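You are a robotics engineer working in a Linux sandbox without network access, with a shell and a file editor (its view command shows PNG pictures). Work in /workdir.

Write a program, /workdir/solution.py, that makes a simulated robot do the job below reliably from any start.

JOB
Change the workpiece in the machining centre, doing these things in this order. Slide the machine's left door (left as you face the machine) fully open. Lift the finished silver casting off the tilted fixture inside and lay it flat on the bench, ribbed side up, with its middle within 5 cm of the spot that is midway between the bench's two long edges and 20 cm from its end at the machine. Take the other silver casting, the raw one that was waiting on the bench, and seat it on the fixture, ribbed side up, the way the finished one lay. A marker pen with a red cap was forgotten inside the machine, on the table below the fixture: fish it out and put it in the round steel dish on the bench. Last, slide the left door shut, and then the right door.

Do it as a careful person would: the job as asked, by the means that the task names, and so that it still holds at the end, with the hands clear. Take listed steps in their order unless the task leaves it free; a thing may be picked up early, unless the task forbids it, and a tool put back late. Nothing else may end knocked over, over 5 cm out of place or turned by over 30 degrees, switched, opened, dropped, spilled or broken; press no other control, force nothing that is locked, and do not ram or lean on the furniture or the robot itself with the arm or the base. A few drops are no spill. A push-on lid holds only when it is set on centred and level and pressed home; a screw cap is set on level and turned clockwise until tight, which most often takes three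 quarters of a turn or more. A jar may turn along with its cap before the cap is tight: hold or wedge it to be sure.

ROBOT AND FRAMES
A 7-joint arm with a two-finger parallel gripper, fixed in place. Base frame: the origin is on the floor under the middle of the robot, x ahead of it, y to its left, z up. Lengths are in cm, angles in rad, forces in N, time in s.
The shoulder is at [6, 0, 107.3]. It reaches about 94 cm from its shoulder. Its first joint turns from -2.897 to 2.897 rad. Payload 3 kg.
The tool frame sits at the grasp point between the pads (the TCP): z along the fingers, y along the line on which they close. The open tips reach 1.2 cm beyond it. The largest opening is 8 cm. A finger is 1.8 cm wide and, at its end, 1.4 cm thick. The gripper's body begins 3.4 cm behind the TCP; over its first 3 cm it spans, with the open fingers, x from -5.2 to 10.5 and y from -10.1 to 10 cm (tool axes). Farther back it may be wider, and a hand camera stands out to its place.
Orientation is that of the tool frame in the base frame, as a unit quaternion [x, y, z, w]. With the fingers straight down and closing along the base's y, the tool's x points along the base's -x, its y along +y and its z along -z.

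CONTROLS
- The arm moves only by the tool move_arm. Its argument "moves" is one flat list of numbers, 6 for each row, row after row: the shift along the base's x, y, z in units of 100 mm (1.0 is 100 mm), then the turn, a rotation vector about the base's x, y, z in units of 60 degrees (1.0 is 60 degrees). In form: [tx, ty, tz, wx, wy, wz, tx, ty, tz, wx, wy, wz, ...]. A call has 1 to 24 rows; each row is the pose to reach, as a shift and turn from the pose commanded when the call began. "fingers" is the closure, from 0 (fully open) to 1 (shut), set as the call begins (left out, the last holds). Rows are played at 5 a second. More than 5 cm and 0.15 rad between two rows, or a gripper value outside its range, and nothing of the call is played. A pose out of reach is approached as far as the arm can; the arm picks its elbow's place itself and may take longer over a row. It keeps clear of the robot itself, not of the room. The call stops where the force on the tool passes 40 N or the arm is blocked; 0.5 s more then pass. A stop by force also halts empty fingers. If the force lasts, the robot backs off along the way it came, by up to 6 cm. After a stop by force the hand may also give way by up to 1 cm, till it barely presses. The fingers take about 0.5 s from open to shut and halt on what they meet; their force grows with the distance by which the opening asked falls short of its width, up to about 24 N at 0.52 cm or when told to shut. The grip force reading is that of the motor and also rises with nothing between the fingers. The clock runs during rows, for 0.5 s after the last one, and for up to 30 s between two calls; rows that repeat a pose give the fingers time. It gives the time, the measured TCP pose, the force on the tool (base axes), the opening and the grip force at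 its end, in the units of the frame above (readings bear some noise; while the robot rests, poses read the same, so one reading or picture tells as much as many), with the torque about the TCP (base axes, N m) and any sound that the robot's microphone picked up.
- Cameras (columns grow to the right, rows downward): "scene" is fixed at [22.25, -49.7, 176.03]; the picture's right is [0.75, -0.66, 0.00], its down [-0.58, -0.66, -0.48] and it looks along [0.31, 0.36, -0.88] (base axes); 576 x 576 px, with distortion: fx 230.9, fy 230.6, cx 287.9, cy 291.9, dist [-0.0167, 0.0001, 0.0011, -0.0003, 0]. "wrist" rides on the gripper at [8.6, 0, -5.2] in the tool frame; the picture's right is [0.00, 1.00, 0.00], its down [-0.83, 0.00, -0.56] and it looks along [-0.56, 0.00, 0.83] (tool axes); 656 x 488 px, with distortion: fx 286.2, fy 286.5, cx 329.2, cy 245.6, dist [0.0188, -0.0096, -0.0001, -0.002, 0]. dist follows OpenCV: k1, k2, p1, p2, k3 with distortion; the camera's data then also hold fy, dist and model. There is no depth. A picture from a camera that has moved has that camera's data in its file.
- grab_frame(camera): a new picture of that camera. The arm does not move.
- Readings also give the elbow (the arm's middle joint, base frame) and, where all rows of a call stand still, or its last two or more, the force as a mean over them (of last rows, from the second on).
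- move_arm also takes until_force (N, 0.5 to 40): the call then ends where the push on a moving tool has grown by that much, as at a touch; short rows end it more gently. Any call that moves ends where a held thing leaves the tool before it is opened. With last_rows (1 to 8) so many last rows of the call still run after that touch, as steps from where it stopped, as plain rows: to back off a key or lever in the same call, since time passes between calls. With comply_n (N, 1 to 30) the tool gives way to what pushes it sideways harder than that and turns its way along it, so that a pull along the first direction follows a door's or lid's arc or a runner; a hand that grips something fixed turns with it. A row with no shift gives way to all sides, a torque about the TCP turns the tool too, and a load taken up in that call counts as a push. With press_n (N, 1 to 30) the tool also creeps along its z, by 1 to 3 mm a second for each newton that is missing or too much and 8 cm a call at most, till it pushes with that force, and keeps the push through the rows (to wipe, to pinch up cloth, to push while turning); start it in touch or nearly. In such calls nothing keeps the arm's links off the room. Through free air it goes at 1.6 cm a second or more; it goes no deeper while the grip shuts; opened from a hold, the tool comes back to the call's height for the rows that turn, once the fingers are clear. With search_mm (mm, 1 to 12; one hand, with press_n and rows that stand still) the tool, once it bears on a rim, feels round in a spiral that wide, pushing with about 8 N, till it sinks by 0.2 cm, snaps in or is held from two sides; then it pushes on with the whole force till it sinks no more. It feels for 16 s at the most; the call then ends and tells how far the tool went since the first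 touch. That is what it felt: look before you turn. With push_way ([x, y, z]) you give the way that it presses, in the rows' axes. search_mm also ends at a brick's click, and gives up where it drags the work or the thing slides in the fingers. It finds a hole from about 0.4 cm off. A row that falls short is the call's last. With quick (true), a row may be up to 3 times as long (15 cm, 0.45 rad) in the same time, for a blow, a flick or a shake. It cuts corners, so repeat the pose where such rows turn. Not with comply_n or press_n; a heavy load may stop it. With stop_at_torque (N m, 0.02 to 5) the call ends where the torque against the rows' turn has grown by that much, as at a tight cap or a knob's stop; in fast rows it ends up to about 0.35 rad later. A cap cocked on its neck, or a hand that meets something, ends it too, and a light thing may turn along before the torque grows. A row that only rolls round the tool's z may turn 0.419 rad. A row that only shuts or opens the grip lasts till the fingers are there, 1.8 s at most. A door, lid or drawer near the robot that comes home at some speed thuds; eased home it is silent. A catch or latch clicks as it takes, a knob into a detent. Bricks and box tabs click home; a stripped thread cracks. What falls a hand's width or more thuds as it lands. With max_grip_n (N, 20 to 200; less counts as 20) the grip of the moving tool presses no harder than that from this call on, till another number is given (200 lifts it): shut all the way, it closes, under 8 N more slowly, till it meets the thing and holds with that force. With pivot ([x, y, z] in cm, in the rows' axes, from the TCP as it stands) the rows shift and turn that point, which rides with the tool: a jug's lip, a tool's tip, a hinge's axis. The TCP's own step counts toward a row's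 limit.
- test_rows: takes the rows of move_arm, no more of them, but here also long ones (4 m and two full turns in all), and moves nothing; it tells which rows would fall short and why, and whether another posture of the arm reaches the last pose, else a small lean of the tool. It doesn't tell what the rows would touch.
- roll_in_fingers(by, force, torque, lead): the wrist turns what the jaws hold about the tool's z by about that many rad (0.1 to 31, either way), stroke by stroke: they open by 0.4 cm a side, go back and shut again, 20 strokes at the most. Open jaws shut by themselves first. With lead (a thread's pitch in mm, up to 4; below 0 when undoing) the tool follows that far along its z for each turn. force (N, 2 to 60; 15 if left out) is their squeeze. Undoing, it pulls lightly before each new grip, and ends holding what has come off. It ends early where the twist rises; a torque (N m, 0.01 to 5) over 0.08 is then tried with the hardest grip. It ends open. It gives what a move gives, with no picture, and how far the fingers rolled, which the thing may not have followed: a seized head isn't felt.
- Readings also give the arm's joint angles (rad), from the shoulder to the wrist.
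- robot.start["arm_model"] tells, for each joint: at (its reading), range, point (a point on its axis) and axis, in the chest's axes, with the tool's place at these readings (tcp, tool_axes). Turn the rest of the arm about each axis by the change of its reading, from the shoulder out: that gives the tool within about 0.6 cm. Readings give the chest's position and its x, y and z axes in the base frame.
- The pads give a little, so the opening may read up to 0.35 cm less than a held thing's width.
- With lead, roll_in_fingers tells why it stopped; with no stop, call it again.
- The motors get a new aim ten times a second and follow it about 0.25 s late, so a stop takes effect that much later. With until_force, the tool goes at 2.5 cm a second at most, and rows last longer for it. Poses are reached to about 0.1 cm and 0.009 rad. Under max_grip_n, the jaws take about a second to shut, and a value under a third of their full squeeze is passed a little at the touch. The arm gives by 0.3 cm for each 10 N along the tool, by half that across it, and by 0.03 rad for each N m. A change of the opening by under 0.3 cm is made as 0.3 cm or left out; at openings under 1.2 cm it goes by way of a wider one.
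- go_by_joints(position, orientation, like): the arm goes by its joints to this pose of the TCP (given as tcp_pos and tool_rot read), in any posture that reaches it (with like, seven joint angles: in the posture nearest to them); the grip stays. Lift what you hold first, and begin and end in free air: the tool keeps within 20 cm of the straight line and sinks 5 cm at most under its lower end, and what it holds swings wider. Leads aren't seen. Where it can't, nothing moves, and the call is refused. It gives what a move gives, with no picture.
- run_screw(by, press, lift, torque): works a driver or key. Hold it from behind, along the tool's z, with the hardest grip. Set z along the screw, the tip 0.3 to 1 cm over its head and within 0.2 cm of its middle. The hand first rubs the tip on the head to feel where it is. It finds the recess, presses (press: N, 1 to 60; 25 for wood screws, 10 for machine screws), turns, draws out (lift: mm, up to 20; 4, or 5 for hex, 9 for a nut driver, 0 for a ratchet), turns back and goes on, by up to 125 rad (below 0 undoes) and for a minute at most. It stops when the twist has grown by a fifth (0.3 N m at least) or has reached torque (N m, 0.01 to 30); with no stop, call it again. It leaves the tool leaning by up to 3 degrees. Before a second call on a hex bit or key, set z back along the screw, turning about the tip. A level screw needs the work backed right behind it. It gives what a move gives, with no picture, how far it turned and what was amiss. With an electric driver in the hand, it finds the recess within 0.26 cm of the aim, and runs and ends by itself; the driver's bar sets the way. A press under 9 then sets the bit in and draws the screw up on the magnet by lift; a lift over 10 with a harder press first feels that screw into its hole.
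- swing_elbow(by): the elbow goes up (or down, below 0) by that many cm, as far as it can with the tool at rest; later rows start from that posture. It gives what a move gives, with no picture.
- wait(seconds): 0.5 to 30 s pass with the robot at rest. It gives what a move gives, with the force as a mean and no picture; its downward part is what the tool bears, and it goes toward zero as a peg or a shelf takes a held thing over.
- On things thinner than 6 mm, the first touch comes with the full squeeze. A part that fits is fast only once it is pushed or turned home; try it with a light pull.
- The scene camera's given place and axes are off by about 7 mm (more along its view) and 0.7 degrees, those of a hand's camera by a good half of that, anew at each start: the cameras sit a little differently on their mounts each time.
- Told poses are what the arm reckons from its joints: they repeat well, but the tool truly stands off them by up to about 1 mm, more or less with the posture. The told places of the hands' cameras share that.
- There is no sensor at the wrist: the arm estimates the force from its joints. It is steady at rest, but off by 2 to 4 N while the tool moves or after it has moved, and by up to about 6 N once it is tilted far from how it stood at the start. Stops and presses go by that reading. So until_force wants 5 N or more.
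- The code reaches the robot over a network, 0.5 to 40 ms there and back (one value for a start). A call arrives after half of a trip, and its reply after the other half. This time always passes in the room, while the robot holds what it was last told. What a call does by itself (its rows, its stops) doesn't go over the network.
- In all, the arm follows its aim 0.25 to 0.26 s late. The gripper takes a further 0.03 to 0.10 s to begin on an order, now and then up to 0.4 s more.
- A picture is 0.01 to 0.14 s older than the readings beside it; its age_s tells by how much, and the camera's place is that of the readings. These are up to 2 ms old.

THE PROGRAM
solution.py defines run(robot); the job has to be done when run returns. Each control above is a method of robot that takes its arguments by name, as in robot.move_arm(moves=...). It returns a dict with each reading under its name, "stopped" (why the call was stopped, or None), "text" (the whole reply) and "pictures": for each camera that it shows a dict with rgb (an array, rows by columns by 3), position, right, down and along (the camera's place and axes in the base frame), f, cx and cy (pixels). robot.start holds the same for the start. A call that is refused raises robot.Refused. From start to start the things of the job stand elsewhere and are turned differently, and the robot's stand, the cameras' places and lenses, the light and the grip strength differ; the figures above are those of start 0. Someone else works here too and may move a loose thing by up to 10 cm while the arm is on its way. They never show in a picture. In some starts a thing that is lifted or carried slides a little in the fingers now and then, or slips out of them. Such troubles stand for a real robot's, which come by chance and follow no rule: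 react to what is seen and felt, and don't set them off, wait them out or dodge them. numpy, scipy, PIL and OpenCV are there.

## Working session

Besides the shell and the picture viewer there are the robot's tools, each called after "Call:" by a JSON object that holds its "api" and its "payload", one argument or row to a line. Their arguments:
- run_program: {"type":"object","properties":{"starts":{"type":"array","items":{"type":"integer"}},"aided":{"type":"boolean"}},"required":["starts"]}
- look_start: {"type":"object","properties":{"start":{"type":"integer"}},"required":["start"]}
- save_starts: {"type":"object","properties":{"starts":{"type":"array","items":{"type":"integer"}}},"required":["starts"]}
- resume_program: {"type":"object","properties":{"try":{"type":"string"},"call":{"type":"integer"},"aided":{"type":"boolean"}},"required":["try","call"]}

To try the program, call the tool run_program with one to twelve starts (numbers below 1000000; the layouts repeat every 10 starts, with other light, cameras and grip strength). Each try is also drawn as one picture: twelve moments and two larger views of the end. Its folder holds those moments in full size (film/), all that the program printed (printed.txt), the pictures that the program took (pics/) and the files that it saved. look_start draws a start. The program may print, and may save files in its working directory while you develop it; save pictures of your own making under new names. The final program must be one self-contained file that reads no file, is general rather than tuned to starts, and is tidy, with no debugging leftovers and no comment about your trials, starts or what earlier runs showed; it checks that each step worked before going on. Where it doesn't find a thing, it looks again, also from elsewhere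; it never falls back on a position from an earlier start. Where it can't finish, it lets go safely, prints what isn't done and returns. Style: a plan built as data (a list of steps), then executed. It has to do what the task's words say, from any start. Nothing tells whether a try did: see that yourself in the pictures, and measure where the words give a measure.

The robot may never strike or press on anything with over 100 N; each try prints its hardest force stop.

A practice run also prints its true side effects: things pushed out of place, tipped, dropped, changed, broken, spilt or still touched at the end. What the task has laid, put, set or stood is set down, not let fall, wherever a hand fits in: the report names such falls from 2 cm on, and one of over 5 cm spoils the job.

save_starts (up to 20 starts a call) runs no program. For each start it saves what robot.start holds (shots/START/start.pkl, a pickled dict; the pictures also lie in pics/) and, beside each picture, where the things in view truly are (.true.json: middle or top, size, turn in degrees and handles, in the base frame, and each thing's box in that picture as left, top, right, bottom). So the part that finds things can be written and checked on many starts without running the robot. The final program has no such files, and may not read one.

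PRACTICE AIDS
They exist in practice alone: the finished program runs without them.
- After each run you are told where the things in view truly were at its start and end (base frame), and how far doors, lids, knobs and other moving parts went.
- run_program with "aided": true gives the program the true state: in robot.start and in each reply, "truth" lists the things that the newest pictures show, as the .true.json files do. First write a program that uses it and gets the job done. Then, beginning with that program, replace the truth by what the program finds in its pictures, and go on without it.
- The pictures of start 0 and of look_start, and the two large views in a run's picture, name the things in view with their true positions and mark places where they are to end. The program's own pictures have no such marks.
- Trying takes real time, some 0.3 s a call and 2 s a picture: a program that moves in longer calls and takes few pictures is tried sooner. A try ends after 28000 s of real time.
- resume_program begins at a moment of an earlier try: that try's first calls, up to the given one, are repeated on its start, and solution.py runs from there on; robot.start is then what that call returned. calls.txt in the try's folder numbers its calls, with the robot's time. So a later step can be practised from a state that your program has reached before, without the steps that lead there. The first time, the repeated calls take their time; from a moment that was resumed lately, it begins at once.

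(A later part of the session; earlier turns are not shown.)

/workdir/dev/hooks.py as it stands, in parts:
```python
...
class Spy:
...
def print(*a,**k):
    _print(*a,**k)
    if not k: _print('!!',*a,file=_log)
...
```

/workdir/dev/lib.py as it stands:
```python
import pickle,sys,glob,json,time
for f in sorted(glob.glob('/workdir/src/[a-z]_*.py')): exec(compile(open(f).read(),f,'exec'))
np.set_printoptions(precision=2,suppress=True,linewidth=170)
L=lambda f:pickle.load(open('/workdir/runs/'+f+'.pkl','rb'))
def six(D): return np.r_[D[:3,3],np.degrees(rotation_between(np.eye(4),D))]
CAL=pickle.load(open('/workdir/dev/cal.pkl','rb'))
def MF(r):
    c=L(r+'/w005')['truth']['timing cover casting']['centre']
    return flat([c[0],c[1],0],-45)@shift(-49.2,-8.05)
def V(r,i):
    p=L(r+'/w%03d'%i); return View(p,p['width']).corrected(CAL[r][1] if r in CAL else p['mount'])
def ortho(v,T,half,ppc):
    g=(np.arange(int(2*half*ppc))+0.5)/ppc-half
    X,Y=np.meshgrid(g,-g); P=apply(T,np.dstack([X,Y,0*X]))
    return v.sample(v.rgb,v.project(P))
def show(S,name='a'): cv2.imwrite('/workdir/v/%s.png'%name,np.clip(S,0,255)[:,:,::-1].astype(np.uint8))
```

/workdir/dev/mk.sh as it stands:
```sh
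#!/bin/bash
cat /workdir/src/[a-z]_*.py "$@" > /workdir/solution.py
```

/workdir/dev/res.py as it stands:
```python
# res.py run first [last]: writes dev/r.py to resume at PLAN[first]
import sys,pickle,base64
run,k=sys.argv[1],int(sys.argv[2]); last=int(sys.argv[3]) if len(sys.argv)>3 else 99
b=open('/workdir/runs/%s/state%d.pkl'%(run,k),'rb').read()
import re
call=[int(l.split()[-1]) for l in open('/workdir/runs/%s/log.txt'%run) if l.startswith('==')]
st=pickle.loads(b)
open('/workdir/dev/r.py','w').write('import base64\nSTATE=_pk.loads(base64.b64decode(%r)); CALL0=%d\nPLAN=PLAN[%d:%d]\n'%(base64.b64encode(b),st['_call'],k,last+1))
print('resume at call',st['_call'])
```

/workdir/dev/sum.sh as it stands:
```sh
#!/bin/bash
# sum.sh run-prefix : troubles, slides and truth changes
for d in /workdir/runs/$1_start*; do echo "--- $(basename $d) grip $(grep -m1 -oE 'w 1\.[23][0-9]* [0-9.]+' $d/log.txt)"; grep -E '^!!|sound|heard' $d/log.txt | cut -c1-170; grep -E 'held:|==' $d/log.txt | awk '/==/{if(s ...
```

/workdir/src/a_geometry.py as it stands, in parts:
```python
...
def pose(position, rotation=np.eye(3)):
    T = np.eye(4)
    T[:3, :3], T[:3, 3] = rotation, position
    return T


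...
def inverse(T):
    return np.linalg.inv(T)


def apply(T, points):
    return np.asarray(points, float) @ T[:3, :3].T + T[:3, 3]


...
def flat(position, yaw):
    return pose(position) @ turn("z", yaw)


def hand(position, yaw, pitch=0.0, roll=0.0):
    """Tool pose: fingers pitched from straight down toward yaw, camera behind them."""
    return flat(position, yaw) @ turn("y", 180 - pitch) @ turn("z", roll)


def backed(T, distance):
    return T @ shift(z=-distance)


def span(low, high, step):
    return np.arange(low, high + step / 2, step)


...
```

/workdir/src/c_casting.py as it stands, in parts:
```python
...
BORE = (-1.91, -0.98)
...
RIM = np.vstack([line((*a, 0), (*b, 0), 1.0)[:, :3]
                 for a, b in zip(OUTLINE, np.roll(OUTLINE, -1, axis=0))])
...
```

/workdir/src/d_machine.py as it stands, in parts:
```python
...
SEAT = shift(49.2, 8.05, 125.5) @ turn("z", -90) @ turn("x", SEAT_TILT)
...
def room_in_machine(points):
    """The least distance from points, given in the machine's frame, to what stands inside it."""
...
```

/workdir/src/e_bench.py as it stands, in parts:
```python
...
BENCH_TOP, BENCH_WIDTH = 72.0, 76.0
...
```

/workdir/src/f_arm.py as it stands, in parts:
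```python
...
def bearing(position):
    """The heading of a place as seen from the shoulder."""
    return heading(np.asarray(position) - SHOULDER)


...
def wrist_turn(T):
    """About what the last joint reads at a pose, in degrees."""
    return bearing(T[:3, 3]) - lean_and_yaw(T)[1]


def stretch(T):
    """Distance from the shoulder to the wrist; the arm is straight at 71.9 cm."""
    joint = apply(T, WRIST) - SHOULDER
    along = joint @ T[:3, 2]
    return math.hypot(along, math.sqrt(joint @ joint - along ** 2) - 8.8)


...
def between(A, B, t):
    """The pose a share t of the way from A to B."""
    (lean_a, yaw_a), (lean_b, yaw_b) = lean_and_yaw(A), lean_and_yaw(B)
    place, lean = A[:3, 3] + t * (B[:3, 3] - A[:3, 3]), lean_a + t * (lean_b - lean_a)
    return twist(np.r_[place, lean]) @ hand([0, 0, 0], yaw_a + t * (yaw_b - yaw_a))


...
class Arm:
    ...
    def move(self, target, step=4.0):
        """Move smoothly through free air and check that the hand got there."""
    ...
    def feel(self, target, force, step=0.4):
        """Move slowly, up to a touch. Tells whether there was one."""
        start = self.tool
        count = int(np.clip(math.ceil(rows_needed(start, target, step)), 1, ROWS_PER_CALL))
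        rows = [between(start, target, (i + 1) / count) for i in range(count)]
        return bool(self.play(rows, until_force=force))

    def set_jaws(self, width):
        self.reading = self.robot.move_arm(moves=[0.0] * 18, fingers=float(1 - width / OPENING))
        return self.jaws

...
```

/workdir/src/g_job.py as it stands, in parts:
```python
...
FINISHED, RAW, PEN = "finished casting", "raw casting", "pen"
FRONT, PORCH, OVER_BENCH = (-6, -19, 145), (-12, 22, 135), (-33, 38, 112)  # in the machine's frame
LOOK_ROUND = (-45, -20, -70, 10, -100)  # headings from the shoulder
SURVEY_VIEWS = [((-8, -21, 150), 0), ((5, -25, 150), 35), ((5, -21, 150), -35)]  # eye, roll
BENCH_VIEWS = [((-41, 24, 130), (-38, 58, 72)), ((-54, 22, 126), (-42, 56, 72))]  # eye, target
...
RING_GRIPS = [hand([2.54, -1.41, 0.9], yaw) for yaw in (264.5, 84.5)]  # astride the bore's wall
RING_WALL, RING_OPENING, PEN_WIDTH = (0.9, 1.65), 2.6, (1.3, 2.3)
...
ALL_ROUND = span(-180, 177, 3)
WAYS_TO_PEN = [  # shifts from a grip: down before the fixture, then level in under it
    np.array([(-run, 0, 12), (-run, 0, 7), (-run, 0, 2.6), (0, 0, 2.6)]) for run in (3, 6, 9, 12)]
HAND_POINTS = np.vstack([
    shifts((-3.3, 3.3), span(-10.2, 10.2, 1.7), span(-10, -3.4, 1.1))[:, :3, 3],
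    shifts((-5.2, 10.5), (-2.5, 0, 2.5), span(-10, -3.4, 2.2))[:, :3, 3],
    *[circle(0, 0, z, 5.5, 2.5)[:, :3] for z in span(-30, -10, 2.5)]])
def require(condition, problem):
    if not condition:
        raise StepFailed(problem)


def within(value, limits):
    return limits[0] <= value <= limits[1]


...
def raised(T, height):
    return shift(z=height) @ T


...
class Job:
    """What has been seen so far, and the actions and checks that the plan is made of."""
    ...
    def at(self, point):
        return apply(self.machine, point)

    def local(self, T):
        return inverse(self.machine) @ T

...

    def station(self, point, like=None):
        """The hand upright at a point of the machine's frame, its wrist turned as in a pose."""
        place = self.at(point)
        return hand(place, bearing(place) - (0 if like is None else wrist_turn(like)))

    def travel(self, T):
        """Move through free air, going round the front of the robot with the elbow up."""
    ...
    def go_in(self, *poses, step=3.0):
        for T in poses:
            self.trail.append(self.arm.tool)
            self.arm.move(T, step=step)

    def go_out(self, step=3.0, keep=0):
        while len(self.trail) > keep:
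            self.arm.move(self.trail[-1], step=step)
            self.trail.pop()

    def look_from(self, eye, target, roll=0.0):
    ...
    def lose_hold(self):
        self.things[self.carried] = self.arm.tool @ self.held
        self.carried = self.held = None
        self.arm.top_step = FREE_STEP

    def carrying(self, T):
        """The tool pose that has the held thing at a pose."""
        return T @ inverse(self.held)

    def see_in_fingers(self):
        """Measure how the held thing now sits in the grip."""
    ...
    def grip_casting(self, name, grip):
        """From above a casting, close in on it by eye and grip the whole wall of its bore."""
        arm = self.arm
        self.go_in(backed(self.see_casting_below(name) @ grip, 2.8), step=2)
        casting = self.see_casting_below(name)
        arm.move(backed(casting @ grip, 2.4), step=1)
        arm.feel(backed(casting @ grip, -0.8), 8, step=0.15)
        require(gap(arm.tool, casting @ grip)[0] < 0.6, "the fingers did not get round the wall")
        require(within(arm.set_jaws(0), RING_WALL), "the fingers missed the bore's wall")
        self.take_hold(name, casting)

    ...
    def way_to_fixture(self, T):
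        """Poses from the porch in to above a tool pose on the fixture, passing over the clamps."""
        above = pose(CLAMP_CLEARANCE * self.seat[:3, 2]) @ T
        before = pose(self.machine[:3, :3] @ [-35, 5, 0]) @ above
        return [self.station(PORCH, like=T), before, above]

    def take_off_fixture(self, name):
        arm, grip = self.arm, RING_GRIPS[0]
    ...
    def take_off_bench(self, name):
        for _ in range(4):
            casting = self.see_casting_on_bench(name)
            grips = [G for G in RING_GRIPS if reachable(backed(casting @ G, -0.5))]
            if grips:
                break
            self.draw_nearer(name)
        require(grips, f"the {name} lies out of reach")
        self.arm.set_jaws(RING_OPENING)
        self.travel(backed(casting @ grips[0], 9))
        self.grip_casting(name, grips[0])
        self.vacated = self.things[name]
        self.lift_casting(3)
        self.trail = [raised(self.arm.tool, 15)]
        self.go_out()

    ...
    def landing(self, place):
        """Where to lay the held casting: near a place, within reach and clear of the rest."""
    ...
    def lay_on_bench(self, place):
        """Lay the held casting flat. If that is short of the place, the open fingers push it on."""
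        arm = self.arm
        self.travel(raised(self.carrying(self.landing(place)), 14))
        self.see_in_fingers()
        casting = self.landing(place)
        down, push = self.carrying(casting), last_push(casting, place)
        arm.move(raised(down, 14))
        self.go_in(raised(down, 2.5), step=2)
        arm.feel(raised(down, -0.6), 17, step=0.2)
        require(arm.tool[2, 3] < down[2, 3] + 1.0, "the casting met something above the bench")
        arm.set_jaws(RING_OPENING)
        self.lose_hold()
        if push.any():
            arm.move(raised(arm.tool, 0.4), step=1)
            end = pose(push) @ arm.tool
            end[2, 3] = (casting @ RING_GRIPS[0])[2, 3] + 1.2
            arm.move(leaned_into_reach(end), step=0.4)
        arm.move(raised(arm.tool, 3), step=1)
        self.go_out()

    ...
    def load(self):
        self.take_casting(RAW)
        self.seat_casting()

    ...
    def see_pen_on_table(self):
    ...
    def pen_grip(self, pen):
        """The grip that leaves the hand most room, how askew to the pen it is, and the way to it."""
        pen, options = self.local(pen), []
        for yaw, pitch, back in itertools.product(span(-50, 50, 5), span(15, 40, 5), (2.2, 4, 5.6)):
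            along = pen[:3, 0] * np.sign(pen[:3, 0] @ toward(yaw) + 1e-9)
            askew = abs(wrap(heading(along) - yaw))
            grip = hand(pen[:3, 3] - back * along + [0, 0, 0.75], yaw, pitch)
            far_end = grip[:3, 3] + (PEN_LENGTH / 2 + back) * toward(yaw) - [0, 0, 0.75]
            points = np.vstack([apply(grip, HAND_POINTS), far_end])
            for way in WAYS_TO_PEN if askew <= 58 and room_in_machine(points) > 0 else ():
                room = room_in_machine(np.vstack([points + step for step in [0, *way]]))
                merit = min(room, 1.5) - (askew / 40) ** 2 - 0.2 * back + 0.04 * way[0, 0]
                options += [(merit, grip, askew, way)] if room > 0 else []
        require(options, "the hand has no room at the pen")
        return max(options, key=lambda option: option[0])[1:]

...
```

View /workdir/v/a.png

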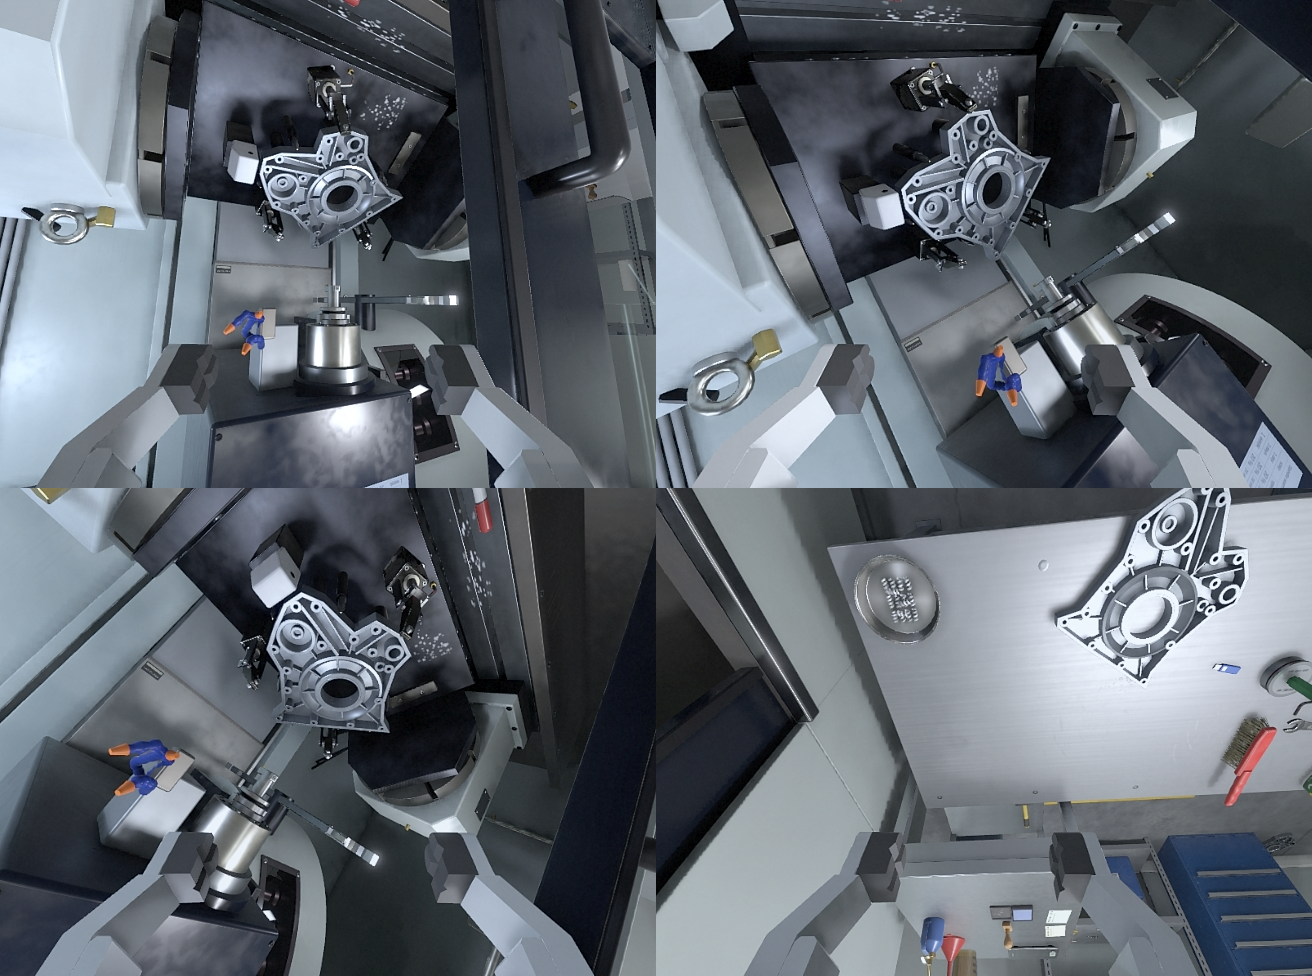

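```bash
cd /workdir && cp -r src dev/src_flat && python3 - <<'E'
p='src/g_job.py'; s=open(p).read()
def rep(a,b):
    global s
    assert s.count(a)==1,(s.count(a),a)
    s=s.replace(a,b)
rep('''FRONT, PORCH, OVER_BENCH = (-6, -19, 145), (-12, 22, 135), (-33, 38, 112)  # in the machine's frame
''','''FRONT, PORCH, OVER_BENCH = (-6, -19, 145), (-12, 22, 135), (-33, 38, 112)  # in the machine's frame
BEFORE_FIXTURE = (22, 12, 144)
''')
rep('''    def station(self, point, like=None):
        """The hand upright at a point of the machine's frame, its wrist turned as in a pose."""
        place = self.at(point)
        return hand(''','''    def on_edge(self, place):
        """The hand lying level, so that the held casting's weight rests on the finger in its bore."""
        roll = -90 * np.sign(apply(self.held, [*BORE, 0])[1])
        return hand(place, bearing(place) - 72, 97, roll)

    def on_edge_over(self, T):
        return self.on_edge([*T[:2, 3], BENCH_TOP + 30])

    def station(self, point, like=None):
        """The hand at a point of the machine's frame: upright and turned like a pose, or on edge."""
        place = self.at(point)
        if self.carried in (FINISHED, RAW):
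            return self.on_edge(place)
        return hand(''')
rep('''        before = pose(self.machine[:3, :3] @ [-35, 5, 0]) @ above
        return [self.station(PORCH, like=T), before, above]
''','''        before = pose(self.machine[:3, :3] @ [-35, 5, 0]) @ above
        return [self.station(PORCH, like=T), self.station(BEFORE_FIXTURE) if self.carried else before,
                above]
''')
rep('''        self.trail = [raised(self.arm.tool, 15)]
''','''        self.trail = [self.on_edge_over(self.arm.tool), raised(self.arm.tool, 7)]
''')
rep('''        self.travel(raised(self.carrying(self.landing(place)), 14))
        self.see_in_fingers()
''','''        over = raised(self.carrying(self.landing(place)), 10)
        self.travel(self.on_edge_over(over))
        self.go_in(over)
        self.see_in_fingers()
''')
rep('''        arm.move(raised(down, 14))
''','''        arm.move(raised(down, 10))
''')
rep('''        self.lose_hold()
        if push.any():''','''        self.lose_hold()
        self.trail = [raised(down, 14)]
        if push.any():''')
rep('''                self.trail.pop()
                return self.go_out()''','''                self.trail = self.way_to_fixture(backed(arm.tool, -3))
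                return self.go_out()''')
rep('''        require(within(arm.set_jaws(0), RING_WALL), "the fingers missed the bore's wall")
''','''        require(any(within(arm.set_jaws(0), RING_WALL) for _ in range(2)),
                "the fingers missed the bore's wall")
''')
rep('''        for yaw, pitch, back in itertools.product(span(-50, 50, 5), span(15, 40, 5), (2.2, 4, 5.6)):
''','''        for yaw, pitch, (back, most_askew) in itertools.product(
                span(-50, 50, 5), span(15, 40, 5), PEN_GRIPS):
''')
rep('if askew <= 58 and','if askew <= most_askew and')
rep('''WAYS_TO_PEN = [''','''PEN_GRIPS = [(2.2, 58), (4.0, 38), (5.2, 15)]  # from its middle, and how askew the hand may be there
WAYS_TO_PEN = [''')
open(p,'w').write(s)
E
cat > dev/t28.py <<'E'
from lib import *
class J(Job):
    def __init__(s): pass
pts=np.vstack([RIM+[0,0,z] for z in (-1.5,1.5)]+[RIM*0.6+[0,0,-1.5]])
for far in (0,7.07):
  for G in RING_GRIPS:
    j=J(); j.machine=flat([38.2,-8.8+far,0],-45); j.seat=j.machine@SEAT; j.carried=RAW; j.held=inverse(G)
    porch,before,above=j.way_to_fixture(j.carrying(j.seat))
    print([round(room_in_machine(apply(j.local(between(above,before,t)@j.held),pts)),1) for t in np.linspace(0,1,11)], round(wrist_turn(above)),round(wrist_turn(before)),round(stretch(before)))
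    place=np.array([61.5,61.5+far,73.5]); j.things={}; j.dish=pose([47.4,34.6+far,72]); 
    class A: tool=porch
    j.arm=A
    over=raised(j.carrying(j.landing(place)),10); e=j.on_edge_over(over)
    print([round(apply(between(over,e,t)@j.held,pts)[:,2].min()-72,1) for t in np.linspace(0,1,11)],round(wrist_turn(over)),[round(stretch(between(over,e,t)),1) for t in np.linspace(0,1,6)])
print([ (np.round(j['range'],2)) for j in pickle.load(open('/workdir/shots/0/start.pkl','rb'))['arm_model']['joints']])
E
cd dev; python3 t28.py | sed 's/np.float64//g'
```

```text
[(0.6), (1.5), (2.7), (3.8), (4.9), (5.8), (6.2), (5.7), (4.1), (4.5), (7.2)] -157 -198 56
[(10.0), (9.3), (8.6), (8.4), (8.8), (7.6), (6.5), (5.9), (6.3), (7.9), (10.3)] -94 [69.8, 68.0, 66.8, 66.3, 66.2, 66.5]
[(0.6), (1.5), (2.7), (3.8), (4.9), (5.8), (6.2), (5.7), (4.1), (4.5), (7.2)] 23 -18 56
[(10.0), (9.3), (8.6), (8.4), (8.8), (7.6), (6.5), (5.9), (6.3), (7.9), (10.3)] 86 [69.8, 68.0, 66.8, 66.3, 66.2, 66.5]
[(0.6), (1.4), (2.4), (3.6), (4.6), (5.6), (6.1), (5.8), (4.1), (4.2), (6.7)] -152 -198 55
[(10.0), (9.3), (8.7), (8.2), (8.4), (8.6), (7.1), (6.3), (6.4), (7.9), (10.3)] -82 [70.0, 68.1, 67.0, 66.4, 66.4, 66.6]
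[(0.6), (1.4), (2.4), (3.6), (4.6), (5.6), (6.1), (5.8), (4.1), (4.2), (6.7)] 28 -18 55
[(10.0), (9.3), (8.7), (8.2), (8.4), (8.6), (7.1), (6.3), (6.4), (7.9), (10.3)] 98 [70.0, 68.1, 67.0, 66.4, 66.4, 66.6]Traceback (most recent call last):
  File "/workdir/dev/t28.py", line 15, in <module>
    print([ (np.round(j['range'],2)) for j in pickle.load(open('/workdir/shots/0/start.pkl','rb'))['arm_model']['joints']])
                                              ~~~~~~~~~~~~~~~~~~~~~~~~~~~~~~~~~~~~~~~~~~~~~~~~~~~~~~~~~~~~~~~~~^^^^^^^^^^
KeyError: 'joints'
```

```bash
cd /workdir/dev; python3 -c "
import pickle
m=pickle.load(open('/workdir/shots/0/start.pkl','rb'))['arm_model']
print(str(m)[:1500])"; ./mk.sh hooks.py
```

```text
{'at': [-0.21502, -0.48258, -0.16162, 1.56905, -0.0843, 2.04867, -0.39724], 'range': [[-2.86234, 2.86234], [-1.72788, 1.72788], [-2.86234, 2.86234], [0.10472, 3.03687], [-2.86234, 2.86234], [-0.57596, 3.12414], [-3.64774, 2.07694]], 'point': [[6.0, 0.0, 0.0], [6.0, 0.0, 0.0], [-8.33, 3.13, 27.99], [-1.56, 0.29, 31.77], [26.13, -12.08, 56.72], [26.13, -12.08, 56.72], [34.25, -15.48, 46.01]], 'axis': [[0.0, 0.0, 1.0], [0.2133, 0.977, 0.0], [-0.4534, 0.099, 0.8858], [0.3497, 0.9339, 0.0747], [0.819, -0.3435, 0.4596], [0.3868, 0.9222, -0.0001], [-0.0004, 0.0001, -1.0]], 'slides': [False, False, False, False, False, False, False], 'tcp': [34.24, -15.48, 36.01], 'tool_axes': [[-1.0, -0.0002, 0.0004], [-0.0002, 1.0, 0.0001], [-0.0004, 0.0001, -1.0]]}
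```

Call:
{"api": "run_program", "payload": {
  "starts": [19,13],
  "aided": true
}}

```text
start 19: the program ran to its end; ended at 457 s after 219 calls; force stops 0; side effects: none; picture: runs/030_start19/film.png
truly, at the start (base frame, cm): left machine door middle [62.4, 6.1, 145.3], slid to 0.0 (shut 0.0, open 44.8); timing cover casting middle [78.7, -37.8, 125.5], turned -135.0 degrees; robot bench top [36.4, 105.0, 72.0], turned -135.0 degrees; raw timing cover middle [19.1, 70.1, 73.5], turned -135.0 degrees; fixture seat top [79.3, -38.6, 124.3], turned -135.0 degrees; marker pen middle [50.9, -37.9, 92.9], turned -127.0 degrees; chip dish middle [47.4, 34.7, 74.1], turned -135.0 degrees; right machine door middle [-8.3, -64.7, 145.3], slid to 44.8 (shut 0.0, open 44.8)
truly, at the end (base frame, cm): left machine door middle [62.4, 6.1, 145.3], slid to -0.0 (shut 0.0, open 44.8); timing cover casting middle [60.6, 60.9, 73.5], turned -112.0 degrees; robot bench top [36.4, 105.0, 72.0], turned -135.0 degrees; raw timing cover middle [78.8, -37.8, 125.5], turned -135.0 degrees; fixture seat top [79.3, -38.6, 124.3], turned -135.0 degrees; chip dish middle [47.4, 34.7, 74.1], turned -135.0 degrees; right machine door middle [23.4, -33.0, 145.3], slid to -0.0 (shut 0.0, open 44.8)
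truly, parts that move: left machine door slides from 0 (shut) to 448 (open) mm: 0 at the start, 0 to 448 on the way, -0 at the end; right machine door slides from 0 (shut) to 448 (open) mm: 448 at the start, -0 to 448 on the way, -0 at the end; front fixture clamp turns from 0 (shut) to 72 (open) degrees: 72 at the start, 72 to 72 on the way, 72 at the end; front piston rod slides from 0 (shut) to 13 (open) mm: 13.3 at the start, 13.3 to 13.3 on the way, 13.3 at the end; right fixture clamp turns from 0 (shut) to 72 (open) degrees: 72 at the start, 72 to 72 on the way, 72 at the end; tilting fixture turns from 0 (shut) to 35 (open) degrees: 35 at the start, 35 to 35 on the way, 35 at the end; left fixture clamp turns from 0 (shut) to 72 (open) degrees: 72 at the start, 72 to 72 on the way, 72 at the end; right piston rod slides from 0 (shut) to 13 (open) mm: 13.3 at the start, 13.3 to 13.3 on the way, 13.3 at the end
The job is done.

start 13: the program ran to its end; ended at 455 s after 209 calls; force stops 0; side effects: none; picture: runs/030_start13/film.png
truly, at the start (base frame, cm): left machine door middle [62.4, 13.1, 145.3], slid to 0.0 (shut 0.0, open 44.8); timing cover casting middle [78.7, -30.8, 125.5], turned -135.0 degrees; robot bench top [36.4, 112.1, 72.0], turned -135.0 degrees; raw timing cover middle [21.9, 80.5, 73.5], turned 52.0 degrees; fixture seat top [79.3, -31.5, 124.3], turned -135.0 degrees; marker pen middle [59.4, -22.8, 92.9], turned 93.0 degrees; chip dish middle [47.4, 41.7, 74.1], turned -135.0 degrees; right machine door middle [-8.3, -57.6, 145.3], slid to 44.8 (shut 0.0, open 44.8)
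truly, at the end (base frame, cm): left machine door middle [62.4, 13.1, 145.3], slid to -0.0 (shut 0.0, open 44.8); timing cover casting middle [60.1, 67.7, 73.5], turned -137.0 degrees; robot bench top [36.4, 112.1, 72.0], turned -135.0 degrees; raw timing cover middle [78.7, -30.8, 125.5], turned -135.0 degrees; fixture seat top [79.3, -31.5, 124.3], turned -135.0 degrees; chip dish middle [47.4, 41.7, 74.1], turned -135.0 degrees; right machine door middle [23.4, -25.9, 145.3], slid to -0.0 (shut 0.0, open 44.8)
truly, parts that move: left machine door slides from 0 (shut) to 448 (open) mm: 0 at the start, 0 to 448 on the way, -0 at the end; right machine door slides from 0 (shut) to 448 (open) mm: 448 at the start, -0 to 448 on the way, -0 at the end; front fixture clamp turns from 0 (shut) to 72 (open) degrees: 72 at the start, 72 to 72 on the way, 72 at the end; front piston rod slides from 0 (shut) to 13 (open) mm: 13.3 at the start, 13.3 to 13.3 on the way, 13.3 at the end; right fixture clamp turns from 0 (shut) to 72 (open) degrees: 72 at the start, 72 to 72 on the way, 72 at the end; tilting fixture turns from 0 (shut) to 35 (open) degrees: 35 at the start, 35 to 35 on the way, 35 at the end; left fixture clamp turns from 0 (shut) to 72 (open) degrees: 72 at the start, 72 to 72 on the way, 72 at the end; right piston rod slides from 0 (shut) to 13 (open) mm: 13.3 at the start, 13.3 to 13.3 on the way, 13.3 at the end
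The job is done.
```

```bash
cd /workdir; dev/sum.sh 030; for s in 19 13; do awk '/== lay/,/== put/' runs/030_start$s/log.txt | grep -E 'move_|go_by|held|==' | sed -E 's/ F \[[^]]*\] w [0-9.]+ / g/; s/move_ //; s/, / /g; s/ +/ /g' | awk '!/ g0\.[0-9]/' | cut -c1-120; done
```

```text
--- 030_start13 grip w 1.29 24.4
!! The job is done.
   z:  0.93/-0.76 0.98/-0.66
   z:  0.91/0.37 0.91/-0.06 0.85/-0.06 0.88/-0.1 0.96/-0.2
--- 030_start19 grip w 1.3 21.1
!! The job is done.
   z:  0.94/-1.28 1.53/-2.11
   z:  0.92/-0.98 1.14/-5.03 1.13/-9.32 1.11/-9.48 1.13/-9.63
== lay the finished casting on the bench | call 36
 #52 t=104.5 [75.76 -38.43 125.44] g21.1 q [-0.2 0.5 -0.4 1.1 0.1 0.9 -2.8] el [ -9. -7. 131.] 
 #53 t=108.8 [73.36 -36.06 131.14] g20.9 q [-0.1 0.4 -0.4 1.1 0. 1. -2.8] el [-11. -7. 133.] 
 held: tcp in casting [ 2.51 -1.4 0.94] [-1.3 -3.44 -1.28]
 #56 t=112.5 [71.85 -34.51 133.48] g21.4 q [-0.1 0.3 -0.5 1.3 -0.1 0.9 -2.7] el [-14. -9. 135.] 
 #57 t=117.8 [62.22 -15.83 143.97] g21.3 q [ 0.4 -0. -0.3 1.7 -1.7 1.6 -3. ] el [-24. -11. 139.] 
 #58 t=122.3 [45.15 15.3 135.05] g21.3 q [ 0.8 -0.5 0.1 2.3 -1.6 1.8 -2.8] el [-30. -23. 139.] 
 #59 t=126.8 [41.61 41.3 112.02] g21.2 q [ 0.9 0.2 0.4 2.2 -1.6 1.8 -2.4] el [-34. -4. 137.] 
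 #60 go_by t=127.9 [41.63 41.29 112.0] g21.0 q [ 1.2 0.2 0.1 2.2 -1.6 1.7 -2.4] el [-35. -5. 137.] 
 #61 t=131.8 [58.16 59.63 101.95] g20.6 q [ 1.1 1. -0. 1.1 -1.7 1.6 -2.6] el [-39. 13. 118.] 
 #62 t=135.8 [58.12 59.72 93.3] g21.4 q [ 0.9 0.9 0.3 1.1 -1.2 1.2 -1.9] el [-33. 14. 119.] 
 #63 t=139.8 [58.06 59.54 84.33] g21.2 q [ 0.6 1.1 0.5 0.9 -0.6 1.1 -1.4] el [-27. 16. 114.] 
 held: tcp in casting [ 2.52 -1.42 1.53] [-1.01 0.43 -2.11]
 #66 t=144.3 [58.43 59.34 85.11] g21.0 q [ 0.6 1.2 0.6 0.9 -0.6 1.2 -1.6] el [-26. 16. 113.] 
 #67 t=146.4 [58.32 59.22 77.53] g20.7 q [ 0.6 1.3 0.5 0.8 -0.6 1.1 -1.6] el [-27. 16. 109.] 
 #68 t=150.1 [58.45 59.25 75.12] g20.8 q [ 0.6 1.4 0.5 0.8 -0.6 1.1 -1.6] el [-27. 16. 107.] 
== seat the raw casting on the fixture | call 74
 #89 t=189.3 [16.31 69.28 74.45] g20.8 q [ 1.2 1. 0.3 1.5 -0.4 0.7 -0.6] el [-43. 11. 119.] 
 #90 t=193.6 [16.32 69.27 78.25] g20.5 q [ 1.2 0.9 0.3 1.5 -0.3 0.8 -0.7] el [-42. 10. 121.] 
 held: tcp in casting [ 2.51 -1.38 0.92] [-0.33 0.22 -0.98]
 #93 t=197.2 [16.3 69.24 85.26] g21.1 q [ 1.1 0.8 0.3 1.6 -0.3 0.9 -0.7] el [-41. 8. 125.] 
 #94 t=201.9 [16.35 69.28 93.62] g21.0 q [ 1.4 0.6 0.2 1.7 -1.1 1.1 -1.3] el [-45. 2. 129.] 
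 #95 t=206.7 [16.22 69.3 101.96] g20.9 q [ 1.7 0.7 0. 1.6 -1.7 1.6 -2.4] el [-51. -1. 126.] 
 #96 t=211.0 [30.8 42.19 118.57] g21.2 q [ 1.5 -0.1 -0. 2.2 -1.3 1.7 -2.5] el [-33. -12. 139.] 
 #97 t=215.3 [45.19 15.24 134.99] g21.4 q [ 1.3 -0.5 -0.3 2.4 -1.7 2. -2.9] el [-24. -22. 139.] 
 #98 go_by t=216.6 [45.22 15.3 134.95] g20.8 q [ 0.9 -0.5 -0. 2.3 -1.6 1.8 -2.8] el [-28. -23. 139.] 
 held: tcp in casting [ 2.46 -1.6 1.14] [ 0.2 -0.12 -5.03]
 #101 t=223.1 [62.28 -15.95 143.99] g20.8 q [ 0.6 -0. -0.4 1.7 -1.7 1.6 -3. ] el [-24. -11. 139.] 
 #102 t=228.2 [71.66 -34.2 133.42] g21.1 q [ 0. 0.4 -0.6 1.2 0. 1.1 -2.7] el [-13. -7. 134.] 
 held: tcp in casting [ 2.44 -1.75 1.13] [-2.2 -4.32 -9.32]
 #105 t=232.8 [73.52 -36.1 129.59] g21.4 q [-0. 0.4 -0.6 1.3 0.1 0.8 -2.6] el [-13. -7. 134.] 
 held: tcp in casting [ 2.41 -1.73 1.11] [-2.34 -4.53 -9.48]
 #108 t=236.2 [73.72 -36.31 129.2] g20.5 q [-0. 0.4 -0.6 1.3 0.1 0.8 -2.6] el [-13. -7. 134.] 
 #109 t=240.3 [75.6 -38.06 125.5] g21.3 q [-0.1 0.5 -0.6 1.3 0.1 0.8 -2.6] el [-11. -6. 132.] 
 held: tcp in casting [ 2.41 -1.75 1.13] [-2.37 -4.73 -9.63]
== put the pen in the dish | call 120
== lay the finished casting on the bench | call 37
 #52 t=103.0 [75.64 -31.48 125.44] g24.4 q [ 0.1 0.4 -0.7 1.3 0.1 0.9 -2.7] el [ -8. -10. 133.] 
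 #53 t=107.3 [73.23 -29.08 131.15] g23.9 q [ 0.2 0.3 -0.7 1.3 -0. 1. -2.7] el [-10. -11. 135.] 
 held: tcp in casting [ 2.47 -1.34 0.93] [-0.57 -1.75 -0.76]
 #56 t=111.1 [71.88 -27.51 133.42] g23.8 q [ 0.2 0.2 -0.7 1.4 -0.1 1. -2.6] el [-12. -13. 136.] 
 #57 t=116.3 [62.25 -8.82 144.09] g23.9 q [ 0.6 -0.1 -0.4 1.8 -1.7 1.7 -3. ] el [-20. -17. 139.] 
 #58 t=120.8 [45.32 22.27 134.9] g23.8 q [ 1. -0.4 0. 2.3 -1.6 1.8 -2.8] el [-23. -25. 140.] 
 #59 t=125.2 [41.87 48.55 112.02] g24.0 q [ 1.2 0.3 0.1 2. -1.6 1.7 -2.4] el [-32. -6. 135.] 
 #60 t=129.2 [52.54 63.5 102.08] g24.1 q [ 1.2 1. 0.1 1.2 -1.7 1.6 -2.6] el [-36. 7. 118.] 
 #61 t=133.5 [52.52 63.4 93.28] g24.2 q [ 0.9 0.9 0.3 1.2 -1.2 1.3 -1.7] el [-30. 8. 120.] 
 #62 t=138.0 [52.47 63.41 84.46] g24.2 q [ 0.6 1.2 0.6 0.9 -0.6 1.2 -1. ] el [-24. 10. 113.] 
 held: tcp in casting [ 2.49 -1.34 0.98] [-0.57 -0.99 -0.66]
 #65 t=141.6 [52.44 63.51 84.43] g24.0 q [ 0.6 1.2 0.6 0.9 -0.6 1.2 -1. ] el [-24. 10. 113.] 
 #66 t=144.5 [52.54 63.42 76.92] g24.0 q [ 0.7 1.3 0.6 0.8 -0.6 1.1 -1. ] el [-25. 11. 109.] 
 #67 t=148.3 [52.57 63.54 74.47] g24.4 q [ 0.7 1.4 0.6 0.8 -0.6 1.1 -1. ] el [-26. 11. 107.] 
 #70 t=156.9 [54.86 65.24 74.86] g2.1 q [ 0.7 1.4 0.5 0.8 -0.7 0.9 -1. ] el [-25. 11. 107.] 
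 #71 t=160.6 [57.39 66.97 75.63] g1.8 q [ 0.7 1.4 0.5 0.8 -0.7 0.7 -1. ] el [-24. 11. 106.] 
== seat the raw casting on the fixture | call 76
 #80 t=176.2 [19.56 68.08 105.07] g18.2 q [ 0.8 0.5 0.7 1.6 -0.4 1. 0.2] el [-29. -1. 132.] 
 #81 t=180.2 [20.36 72.44 93.96] g18.5 q [ 0.8 0.9 0.8 1.4 -0.7 1.1 -1.2] el [-30. 6. 123.] 
 #82 t=184.1 [21.19 76.66 82.76] g18.8 q [ 0.9 1.3 0.9 0.9 -0.9 1.2 -2.8] el [-35. 9. 111.] 
 #85 t=190.6 [21.14 76.69 74.79] g18.6 q [ 1. 1.4 0.8 0.8 -0.9 1.2 -2.9] el [-37. 8. 106.] 
 #86 t=194.2 [19.58 68.53 74.91] g18.2 q [ 0.7 1.2 0.9 1.5 -1. 1. -2.6] el [-28. 10. 114.] 
 #87 t=195.9 [19.76 69.33 74.68] g19.0 q [ 0.7 1.2 0.9 1.4 -1. 1. -2.7] el [-29. 10. 113.] 
 #88 t=198.1 [19.79 69.33 84.73] g18.8 q [ 0.7 1.1 1. 1.5 -1. 1.1 -2.7] el [-27. 9. 118.] 
 #89 t=202.0 [19.64 68.74 94.91] g18.7 q [ 0.7 0.8 0.9 1.6 -0.7 1. -1.2] el [-28. 5. 127.] 
 #90 t=206.0 [19.38 67.91 105.09] g18.2 q [ 0.8 0.5 0.7 1.6 -0.4 1. 0.2] el [-29. -2. 133.] 
 #102 t=226.5 [22.94 74.79 74.4] g23.7 q [ 1. 1.3 0.6 1. -0.7 1. -0.9] el [-36. 9. 110.] 
 #103 t=230.8 [22.93 74.85 78.25] g23.8 q [ 1. 1.2 0.6 1.1 -0.7 1.1 -0.9] el [-35. 9. 112.] 
 held: tcp in casting [ 2.63 -1.36 0.91] [ 0.27 -0.13 0.37]
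 #106 t=234.7 [22.97 74.78 85.24] g23.9 q [ 1. 1.1 0.7 1.1 -0.6 1.1 -0.9] el [-34. 8. 116.] 
 #107 t=238.0 [22.92 74.8 93.56] g24.7 q [ 1.3 0.8 0.3 1.3 -1.2 1.2 -0. ] el [-41. 2. 123.] 
 #108 t=241.3 [22.94 74.88 101.98] g24.3 q [ 1.7 0.9 -0. 1.3 -1.7 1.6 0.6] el [-47. -2. 120.] 
 #109 t=245.8 [41.94 48.46 112.05] g23.9 q [ 1.5 0.3 -0.2 2. -1.6 1.7 0.7] el [-33. -8. 135.] 
 #110 t=250.2 [45.36 22.29 134.98] g23.8 q [ 1.3 -0.4 -0.2 2.3 -1.7 1.9 0.3] el [-20. -24. 140.] 
 held: tcp in casting [ 2.64 -1.44 0.91] [-0.14 -1.27 -0.06]
 #113 t=256.7 [62.21 -8.83 144.04] g24.2 q [ 0.9 -0.1 -0.7 1.8 -1.7 1.7 0.1] el [-19. -17. 139.] 
 #114 t=261.8 [71.77 -27.56 133.35] g24.4 q [ 0.4 0.3 -0.9 1.3 0.1 1.1 0.4] el [-12. -10. 135.] 
 held: tcp in casting [ 2.64 -1.37 0.85] [ 0.19 -1.02 -0.06]
 #117 t=266.1 [73.59 -29.58 129.55] g23.3 q [ 0.3 0.4 -0.9 1.3 0.1 1. 0.4] el [-11. -9. 134.] 
 held: tcp in casting [ 2.67 -1.38 0.88] [ 0.18 -0.96 -0.1 ]
 #120 t=270.4 [73.85 -29.83 129.23] g24.3 q [ 0.3 0.4 -0.9 1.3 0.2 1. 0.4] el [-10. -9. 134.] 
 #121 t=274.6 [75.7 -31.5 125.61] g24.1 q [ 0.2 0.5 -0.8 1.3 0.2 0.9 0.4] el [ -8. -8. 133.] 
 held: tcp in casting [ 2.65 -1.38 0.96] [ 0.57 -0.7 -0.2 ]
== put the pen in the dish | call 131
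```

View /workdir/runs/030_start13/film.png

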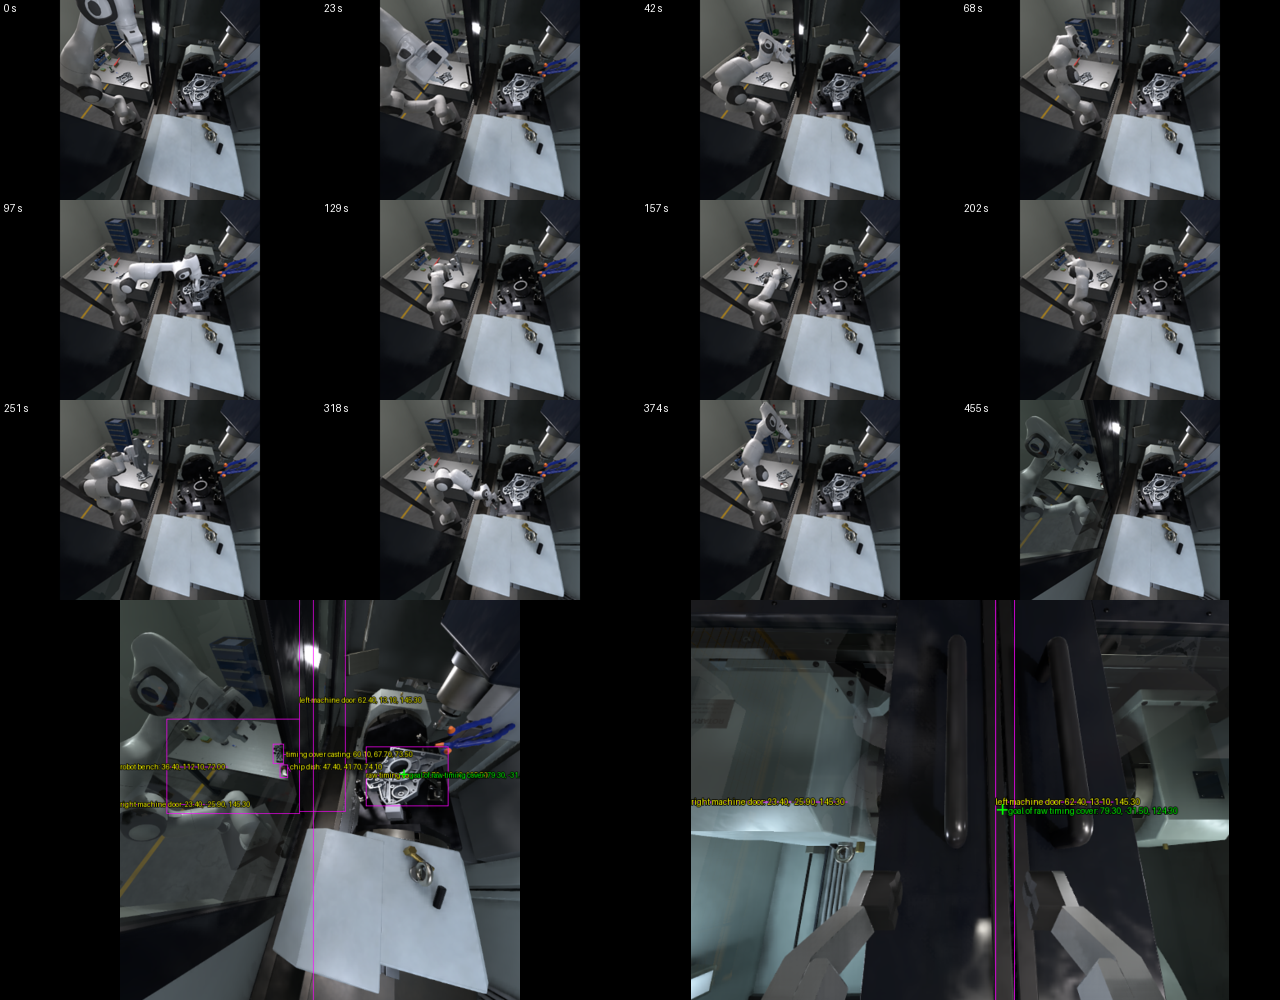

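```bash
cd /workdir/dev; python3 res.py 030_start19 5; cat > e13.py <<'E'
def run(robot):
    job=Job(Spy(robot)); arm=job.arm; M=job.machine
    job.see_pen_on_table(); arm.set_jaws(0)
    for Y,pitch,yaw in [(17,30,0),(17,40,0),(17,46,0),(17,52,0),(17,58,0),(2,40,0),(2,46,0),(2,52,0),(12,40,-20),(12,46,-20),(12,40,20)]:
        P=lambda X,z:M@hand([X,Y,z],yaw,pitch)
        arm.move(P(27,104)); arm.move(P(27,98),step=1.5)
        t1=arm.feel(P(27,93.7),8,step=0.3); a=job.local(arm.tool)[:3,3]
        z=a[2]+0.4*t1
        arm.move(P(27,z),step=1)
        t2=arm.feel(P(33,z),8) or arm.feel(P(40,z),8,step=0.3); b=job.local(arm.tool)[:3,3]
        print(Y,pitch,yaw,'down',t1,a,'fwd',t2,b,'F',M[:3,:3].T@arm.reading['force'],'tq',M[:3,:3].T@arm.reading['ft_torque'],'model room %.1f'%room_in_machine(apply(job.local(arm.tool),HAND_POINTS)))
        if Y==17 and pitch==40: robot.grab_frame(camera='scene')
        arm.move(P(27,z+0.3),step=1.5); arm.move(P(27,104))
E
./mk.sh hooks.py r.py e13.py
```

```text
resume at call 120
```

Call:
{"api": "resume_program", "payload": {
  "try": "030_start19",
  "call": 120,
  "aided": true
}}

```text
start 19: the program ran to its end; ended at 484 s after 94 calls; force stops 0; side effects: none; picture: runs/031_start19/film.png
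truly, at the start (base frame, cm): left machine door middle [62.4, 6.1, 145.3], slid to 0.0 (shut 0.0, open 44.8); timing cover casting middle [78.7, -37.8, 125.5], turned -135.0 degrees; robot bench top [36.4, 105.0, 72.0], turned -135.0 degrees; raw timing cover middle [19.1, 70.1, 73.5], turned -135.0 degrees; fixture seat top [79.3, -38.6, 124.3], turned -135.0 degrees; marker pen middle [50.9, -37.9, 92.9], turned -127.0 degrees; chip dish middle [47.4, 34.7, 74.1], turned -135.0 degrees; right machine door middle [-8.3, -64.7, 145.3], slid to 44.8 (shut 0.0, open 44.8)
truly, at the end (base frame, cm): left machine door middle [94.1, 37.7, 145.3], slid to 44.8 (shut 0.0, open 44.8); timing cover casting middle [60.6, 60.9, 73.5], turned -112.0 degrees; robot bench top [36.4, 105.0, 72.0], turned -135.0 degrees; raw timing cover middle [78.8, -37.8, 125.5], turned -135.0 degrees; fixture seat top [79.3, -38.6, 124.3], turned -135.0 degrees; marker pen middle [50.9, -37.9, 92.9], turned -127.0 degrees; chip dish middle [47.4, 34.7, 74.1], turned -135.0 degrees; right machine door middle [-8.3, -64.7, 145.3], slid to 44.8 (shut 0.0, open 44.8); front piston rod middle [62.3, -32.7, 111.7], slid to 1.33 (shut 0.0, open 1.3); front fixture clamp middle [61.2, -30.6, 117.7], turned to 72.0 degrees (shut 0.0, open 72.0); tilting fixture middle [79.9, -38.4, 116.3], turned to 35.0 degrees (shut 0.0, open 35.0); left fixture clamp middle [91.7, -32.4, 133.7], turned to 72.0 degrees (shut 0.0, open 72.0); left piston rod middle [95.9, -34.5, 129.2], slid to 1.33 (shut 0.0, open 1.3); right fixture clamp middle [74.6, -50.2, 134.1], turned to 72.0 degrees (shut 0.0, open 72.0); right piston rod middle [77.9, -54.0, 129.9], slid to 1.33 (shut 0.0, open 1.3)
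truly, parts that move: left machine door slides from 0 (shut) to 448 (open) mm: 0 at the start, 0 to 448 on the way, 448 at the end; right machine door slides from 0 (shut) to 448 (open) mm: 448 at the start, 448 to 448 on the way, 448 at the end; front fixture clamp turns from 0 (shut) to 72 (open) degrees: 72 at the start, 72 to 72 on the way, 72 at the end; front piston rod slides from 0 (shut) to 13 (open) mm: 13.3 at the start, 13.3 to 13.3 on the way, 13.3 at the end; right fixture clamp turns from 0 (shut) to 72 (open) degrees: 72 at the start, 72 to 72 on the way, 72 at the end; tilting fixture turns from 0 (shut) to 35 (open) degrees: 35 at the start, 35 to 35 on the way, 35 at the end; left fixture clamp turns from 0 (shut) to 72 (open) degrees: 72 at the start, 72 to 72 on the way, 72 at the end; right piston rod slides from 0 (shut) to 13 (open) mm: 13.3 at the start, 13.3 to 13.3 on the way, 13.3 at the end
17 30 0 down False [26.97 16.97 93.7 ] fwd True [34.54 17.11 93.68] F [-4.1  -1.55 -1.8 ] tq [ 0.16 -0.35  0.08] model room 0.4
17 40 0 down False [27.01 16.96 93.69] fwd True [35.07 17.08 93.72] F [-0.36 -2.19  0.  ] tq [0.02 0.05 0.4 ] model room 0.5
17 46 0 down False [27.   16.97 93.64] fwd True [34.55 17.   93.62] F [-0.85 -1.41 -0.8 ] tq [ 0.03 -0.17  0.24] model room 1.0
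17 52 0 down False [26.97 16.94 93.77] fwd True [34.2  16.94 93.76] F [-0.22 -1.63 -0.5 ] tq [0.02 0.02 0.27] model room 0.1
17 58 0 down False [26.99 17.04 93.7 ] fwd True [33.87 16.94 93.69] F [ 0.21 -1.06 -1.  ] tq [-0.06  0.08  0.41] model room -0.9
2 40 0 down False [26.98  1.99 93.7 ] fwd True [35.    2.03 93.67] F [-1.85 -3.39  0.5 ] tq [0.1  0.34 0.41] model room 0.6
2 46 0 down False [27.03  2.01 93.64] fwd True [34.53  2.03 93.64] F [-2.83 -2.54 -1.6 ] tq [ 0.15 -0.27  0.44] model room 1.0
2 52 0 down False [27.02  2.02 93.69] fwd True [34.15  2.01 93.64] F [-0.21  0.21 -2.1 ] tq [-0.11 -0.14  0.09] model room 0.0
12 40 -20 down False [26.99 11.99 93.62] fwd True [34.01 12.01 93.61] F [-1.35 -3.89 -0.8 ] tq [0.15 0.05 0.4 ] model room 0.6
12 46 -20 down False [27.04 12.02 93.71] fwd True [33.58 12.06 93.65] F [-3.33 -2.33 -0.4 ] tq [-0.05  0.06  0.45] model room 1.0
12 40 20 down False [27.01 11.98 93.73] fwd True [33.96 12.08 93.74] F [ 0.14 -2.26 -0.4 ] tq [0.18 0.08 0.12] model room 0.4
```

```bash
cd /workdir/dev; cat > e13.py <<'E'
def run(robot):
    job=Job(Spy(robot)); arm=job.arm; M=job.machine
    job.see_pen_on_table(); arm.set_jaws(0)
    for X in (16,20,22,23,24,25,26,27,29):
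        P=lambda X,z:M@hand([X,8,z],0,0)
        arm.move(P(X,96),step=2)
        t=arm.feel(P(X,90),8,step=0.3) or arm.feel(P(X,84),8,step=0.3); a=job.local(arm.tool)[:3,3]
        print(X,t,a-[0,0,1.1])
        arm.move(P(X,96),step=2)
    for Y,pitch,yaw in [(12,25,0),(12,34,0),(12,37,0),(12,35,-20),(12,30,-20),(12,40,-35),(12,35,-35),(12,30,-35),(12,40,35),(12,35,35),(12,30,35),(12,35,45)]:
        P=lambda X,z:M@hand([X,Y,z],yaw,pitch)
        arm.move(P(26,104)); arm.move(P(26,93.65),step=1.5)
        t2=arm.feel(P(31,93.65),8) or arm.feel(P(38,93.65),8,step=0.3); b=job.local(arm.tool)[:3,3]
        print(Y,pitch,yaw,'fwd',t2,b,'model room %.1f'%room_in_machine(apply(job.local(arm.tool),HAND_POINTS)))
        arm.move(P(26,94),step=1.5); arm.move(P(26,104))
E
./mk.sh hooks.py r.py e13.py
```

```text
(no output)
```

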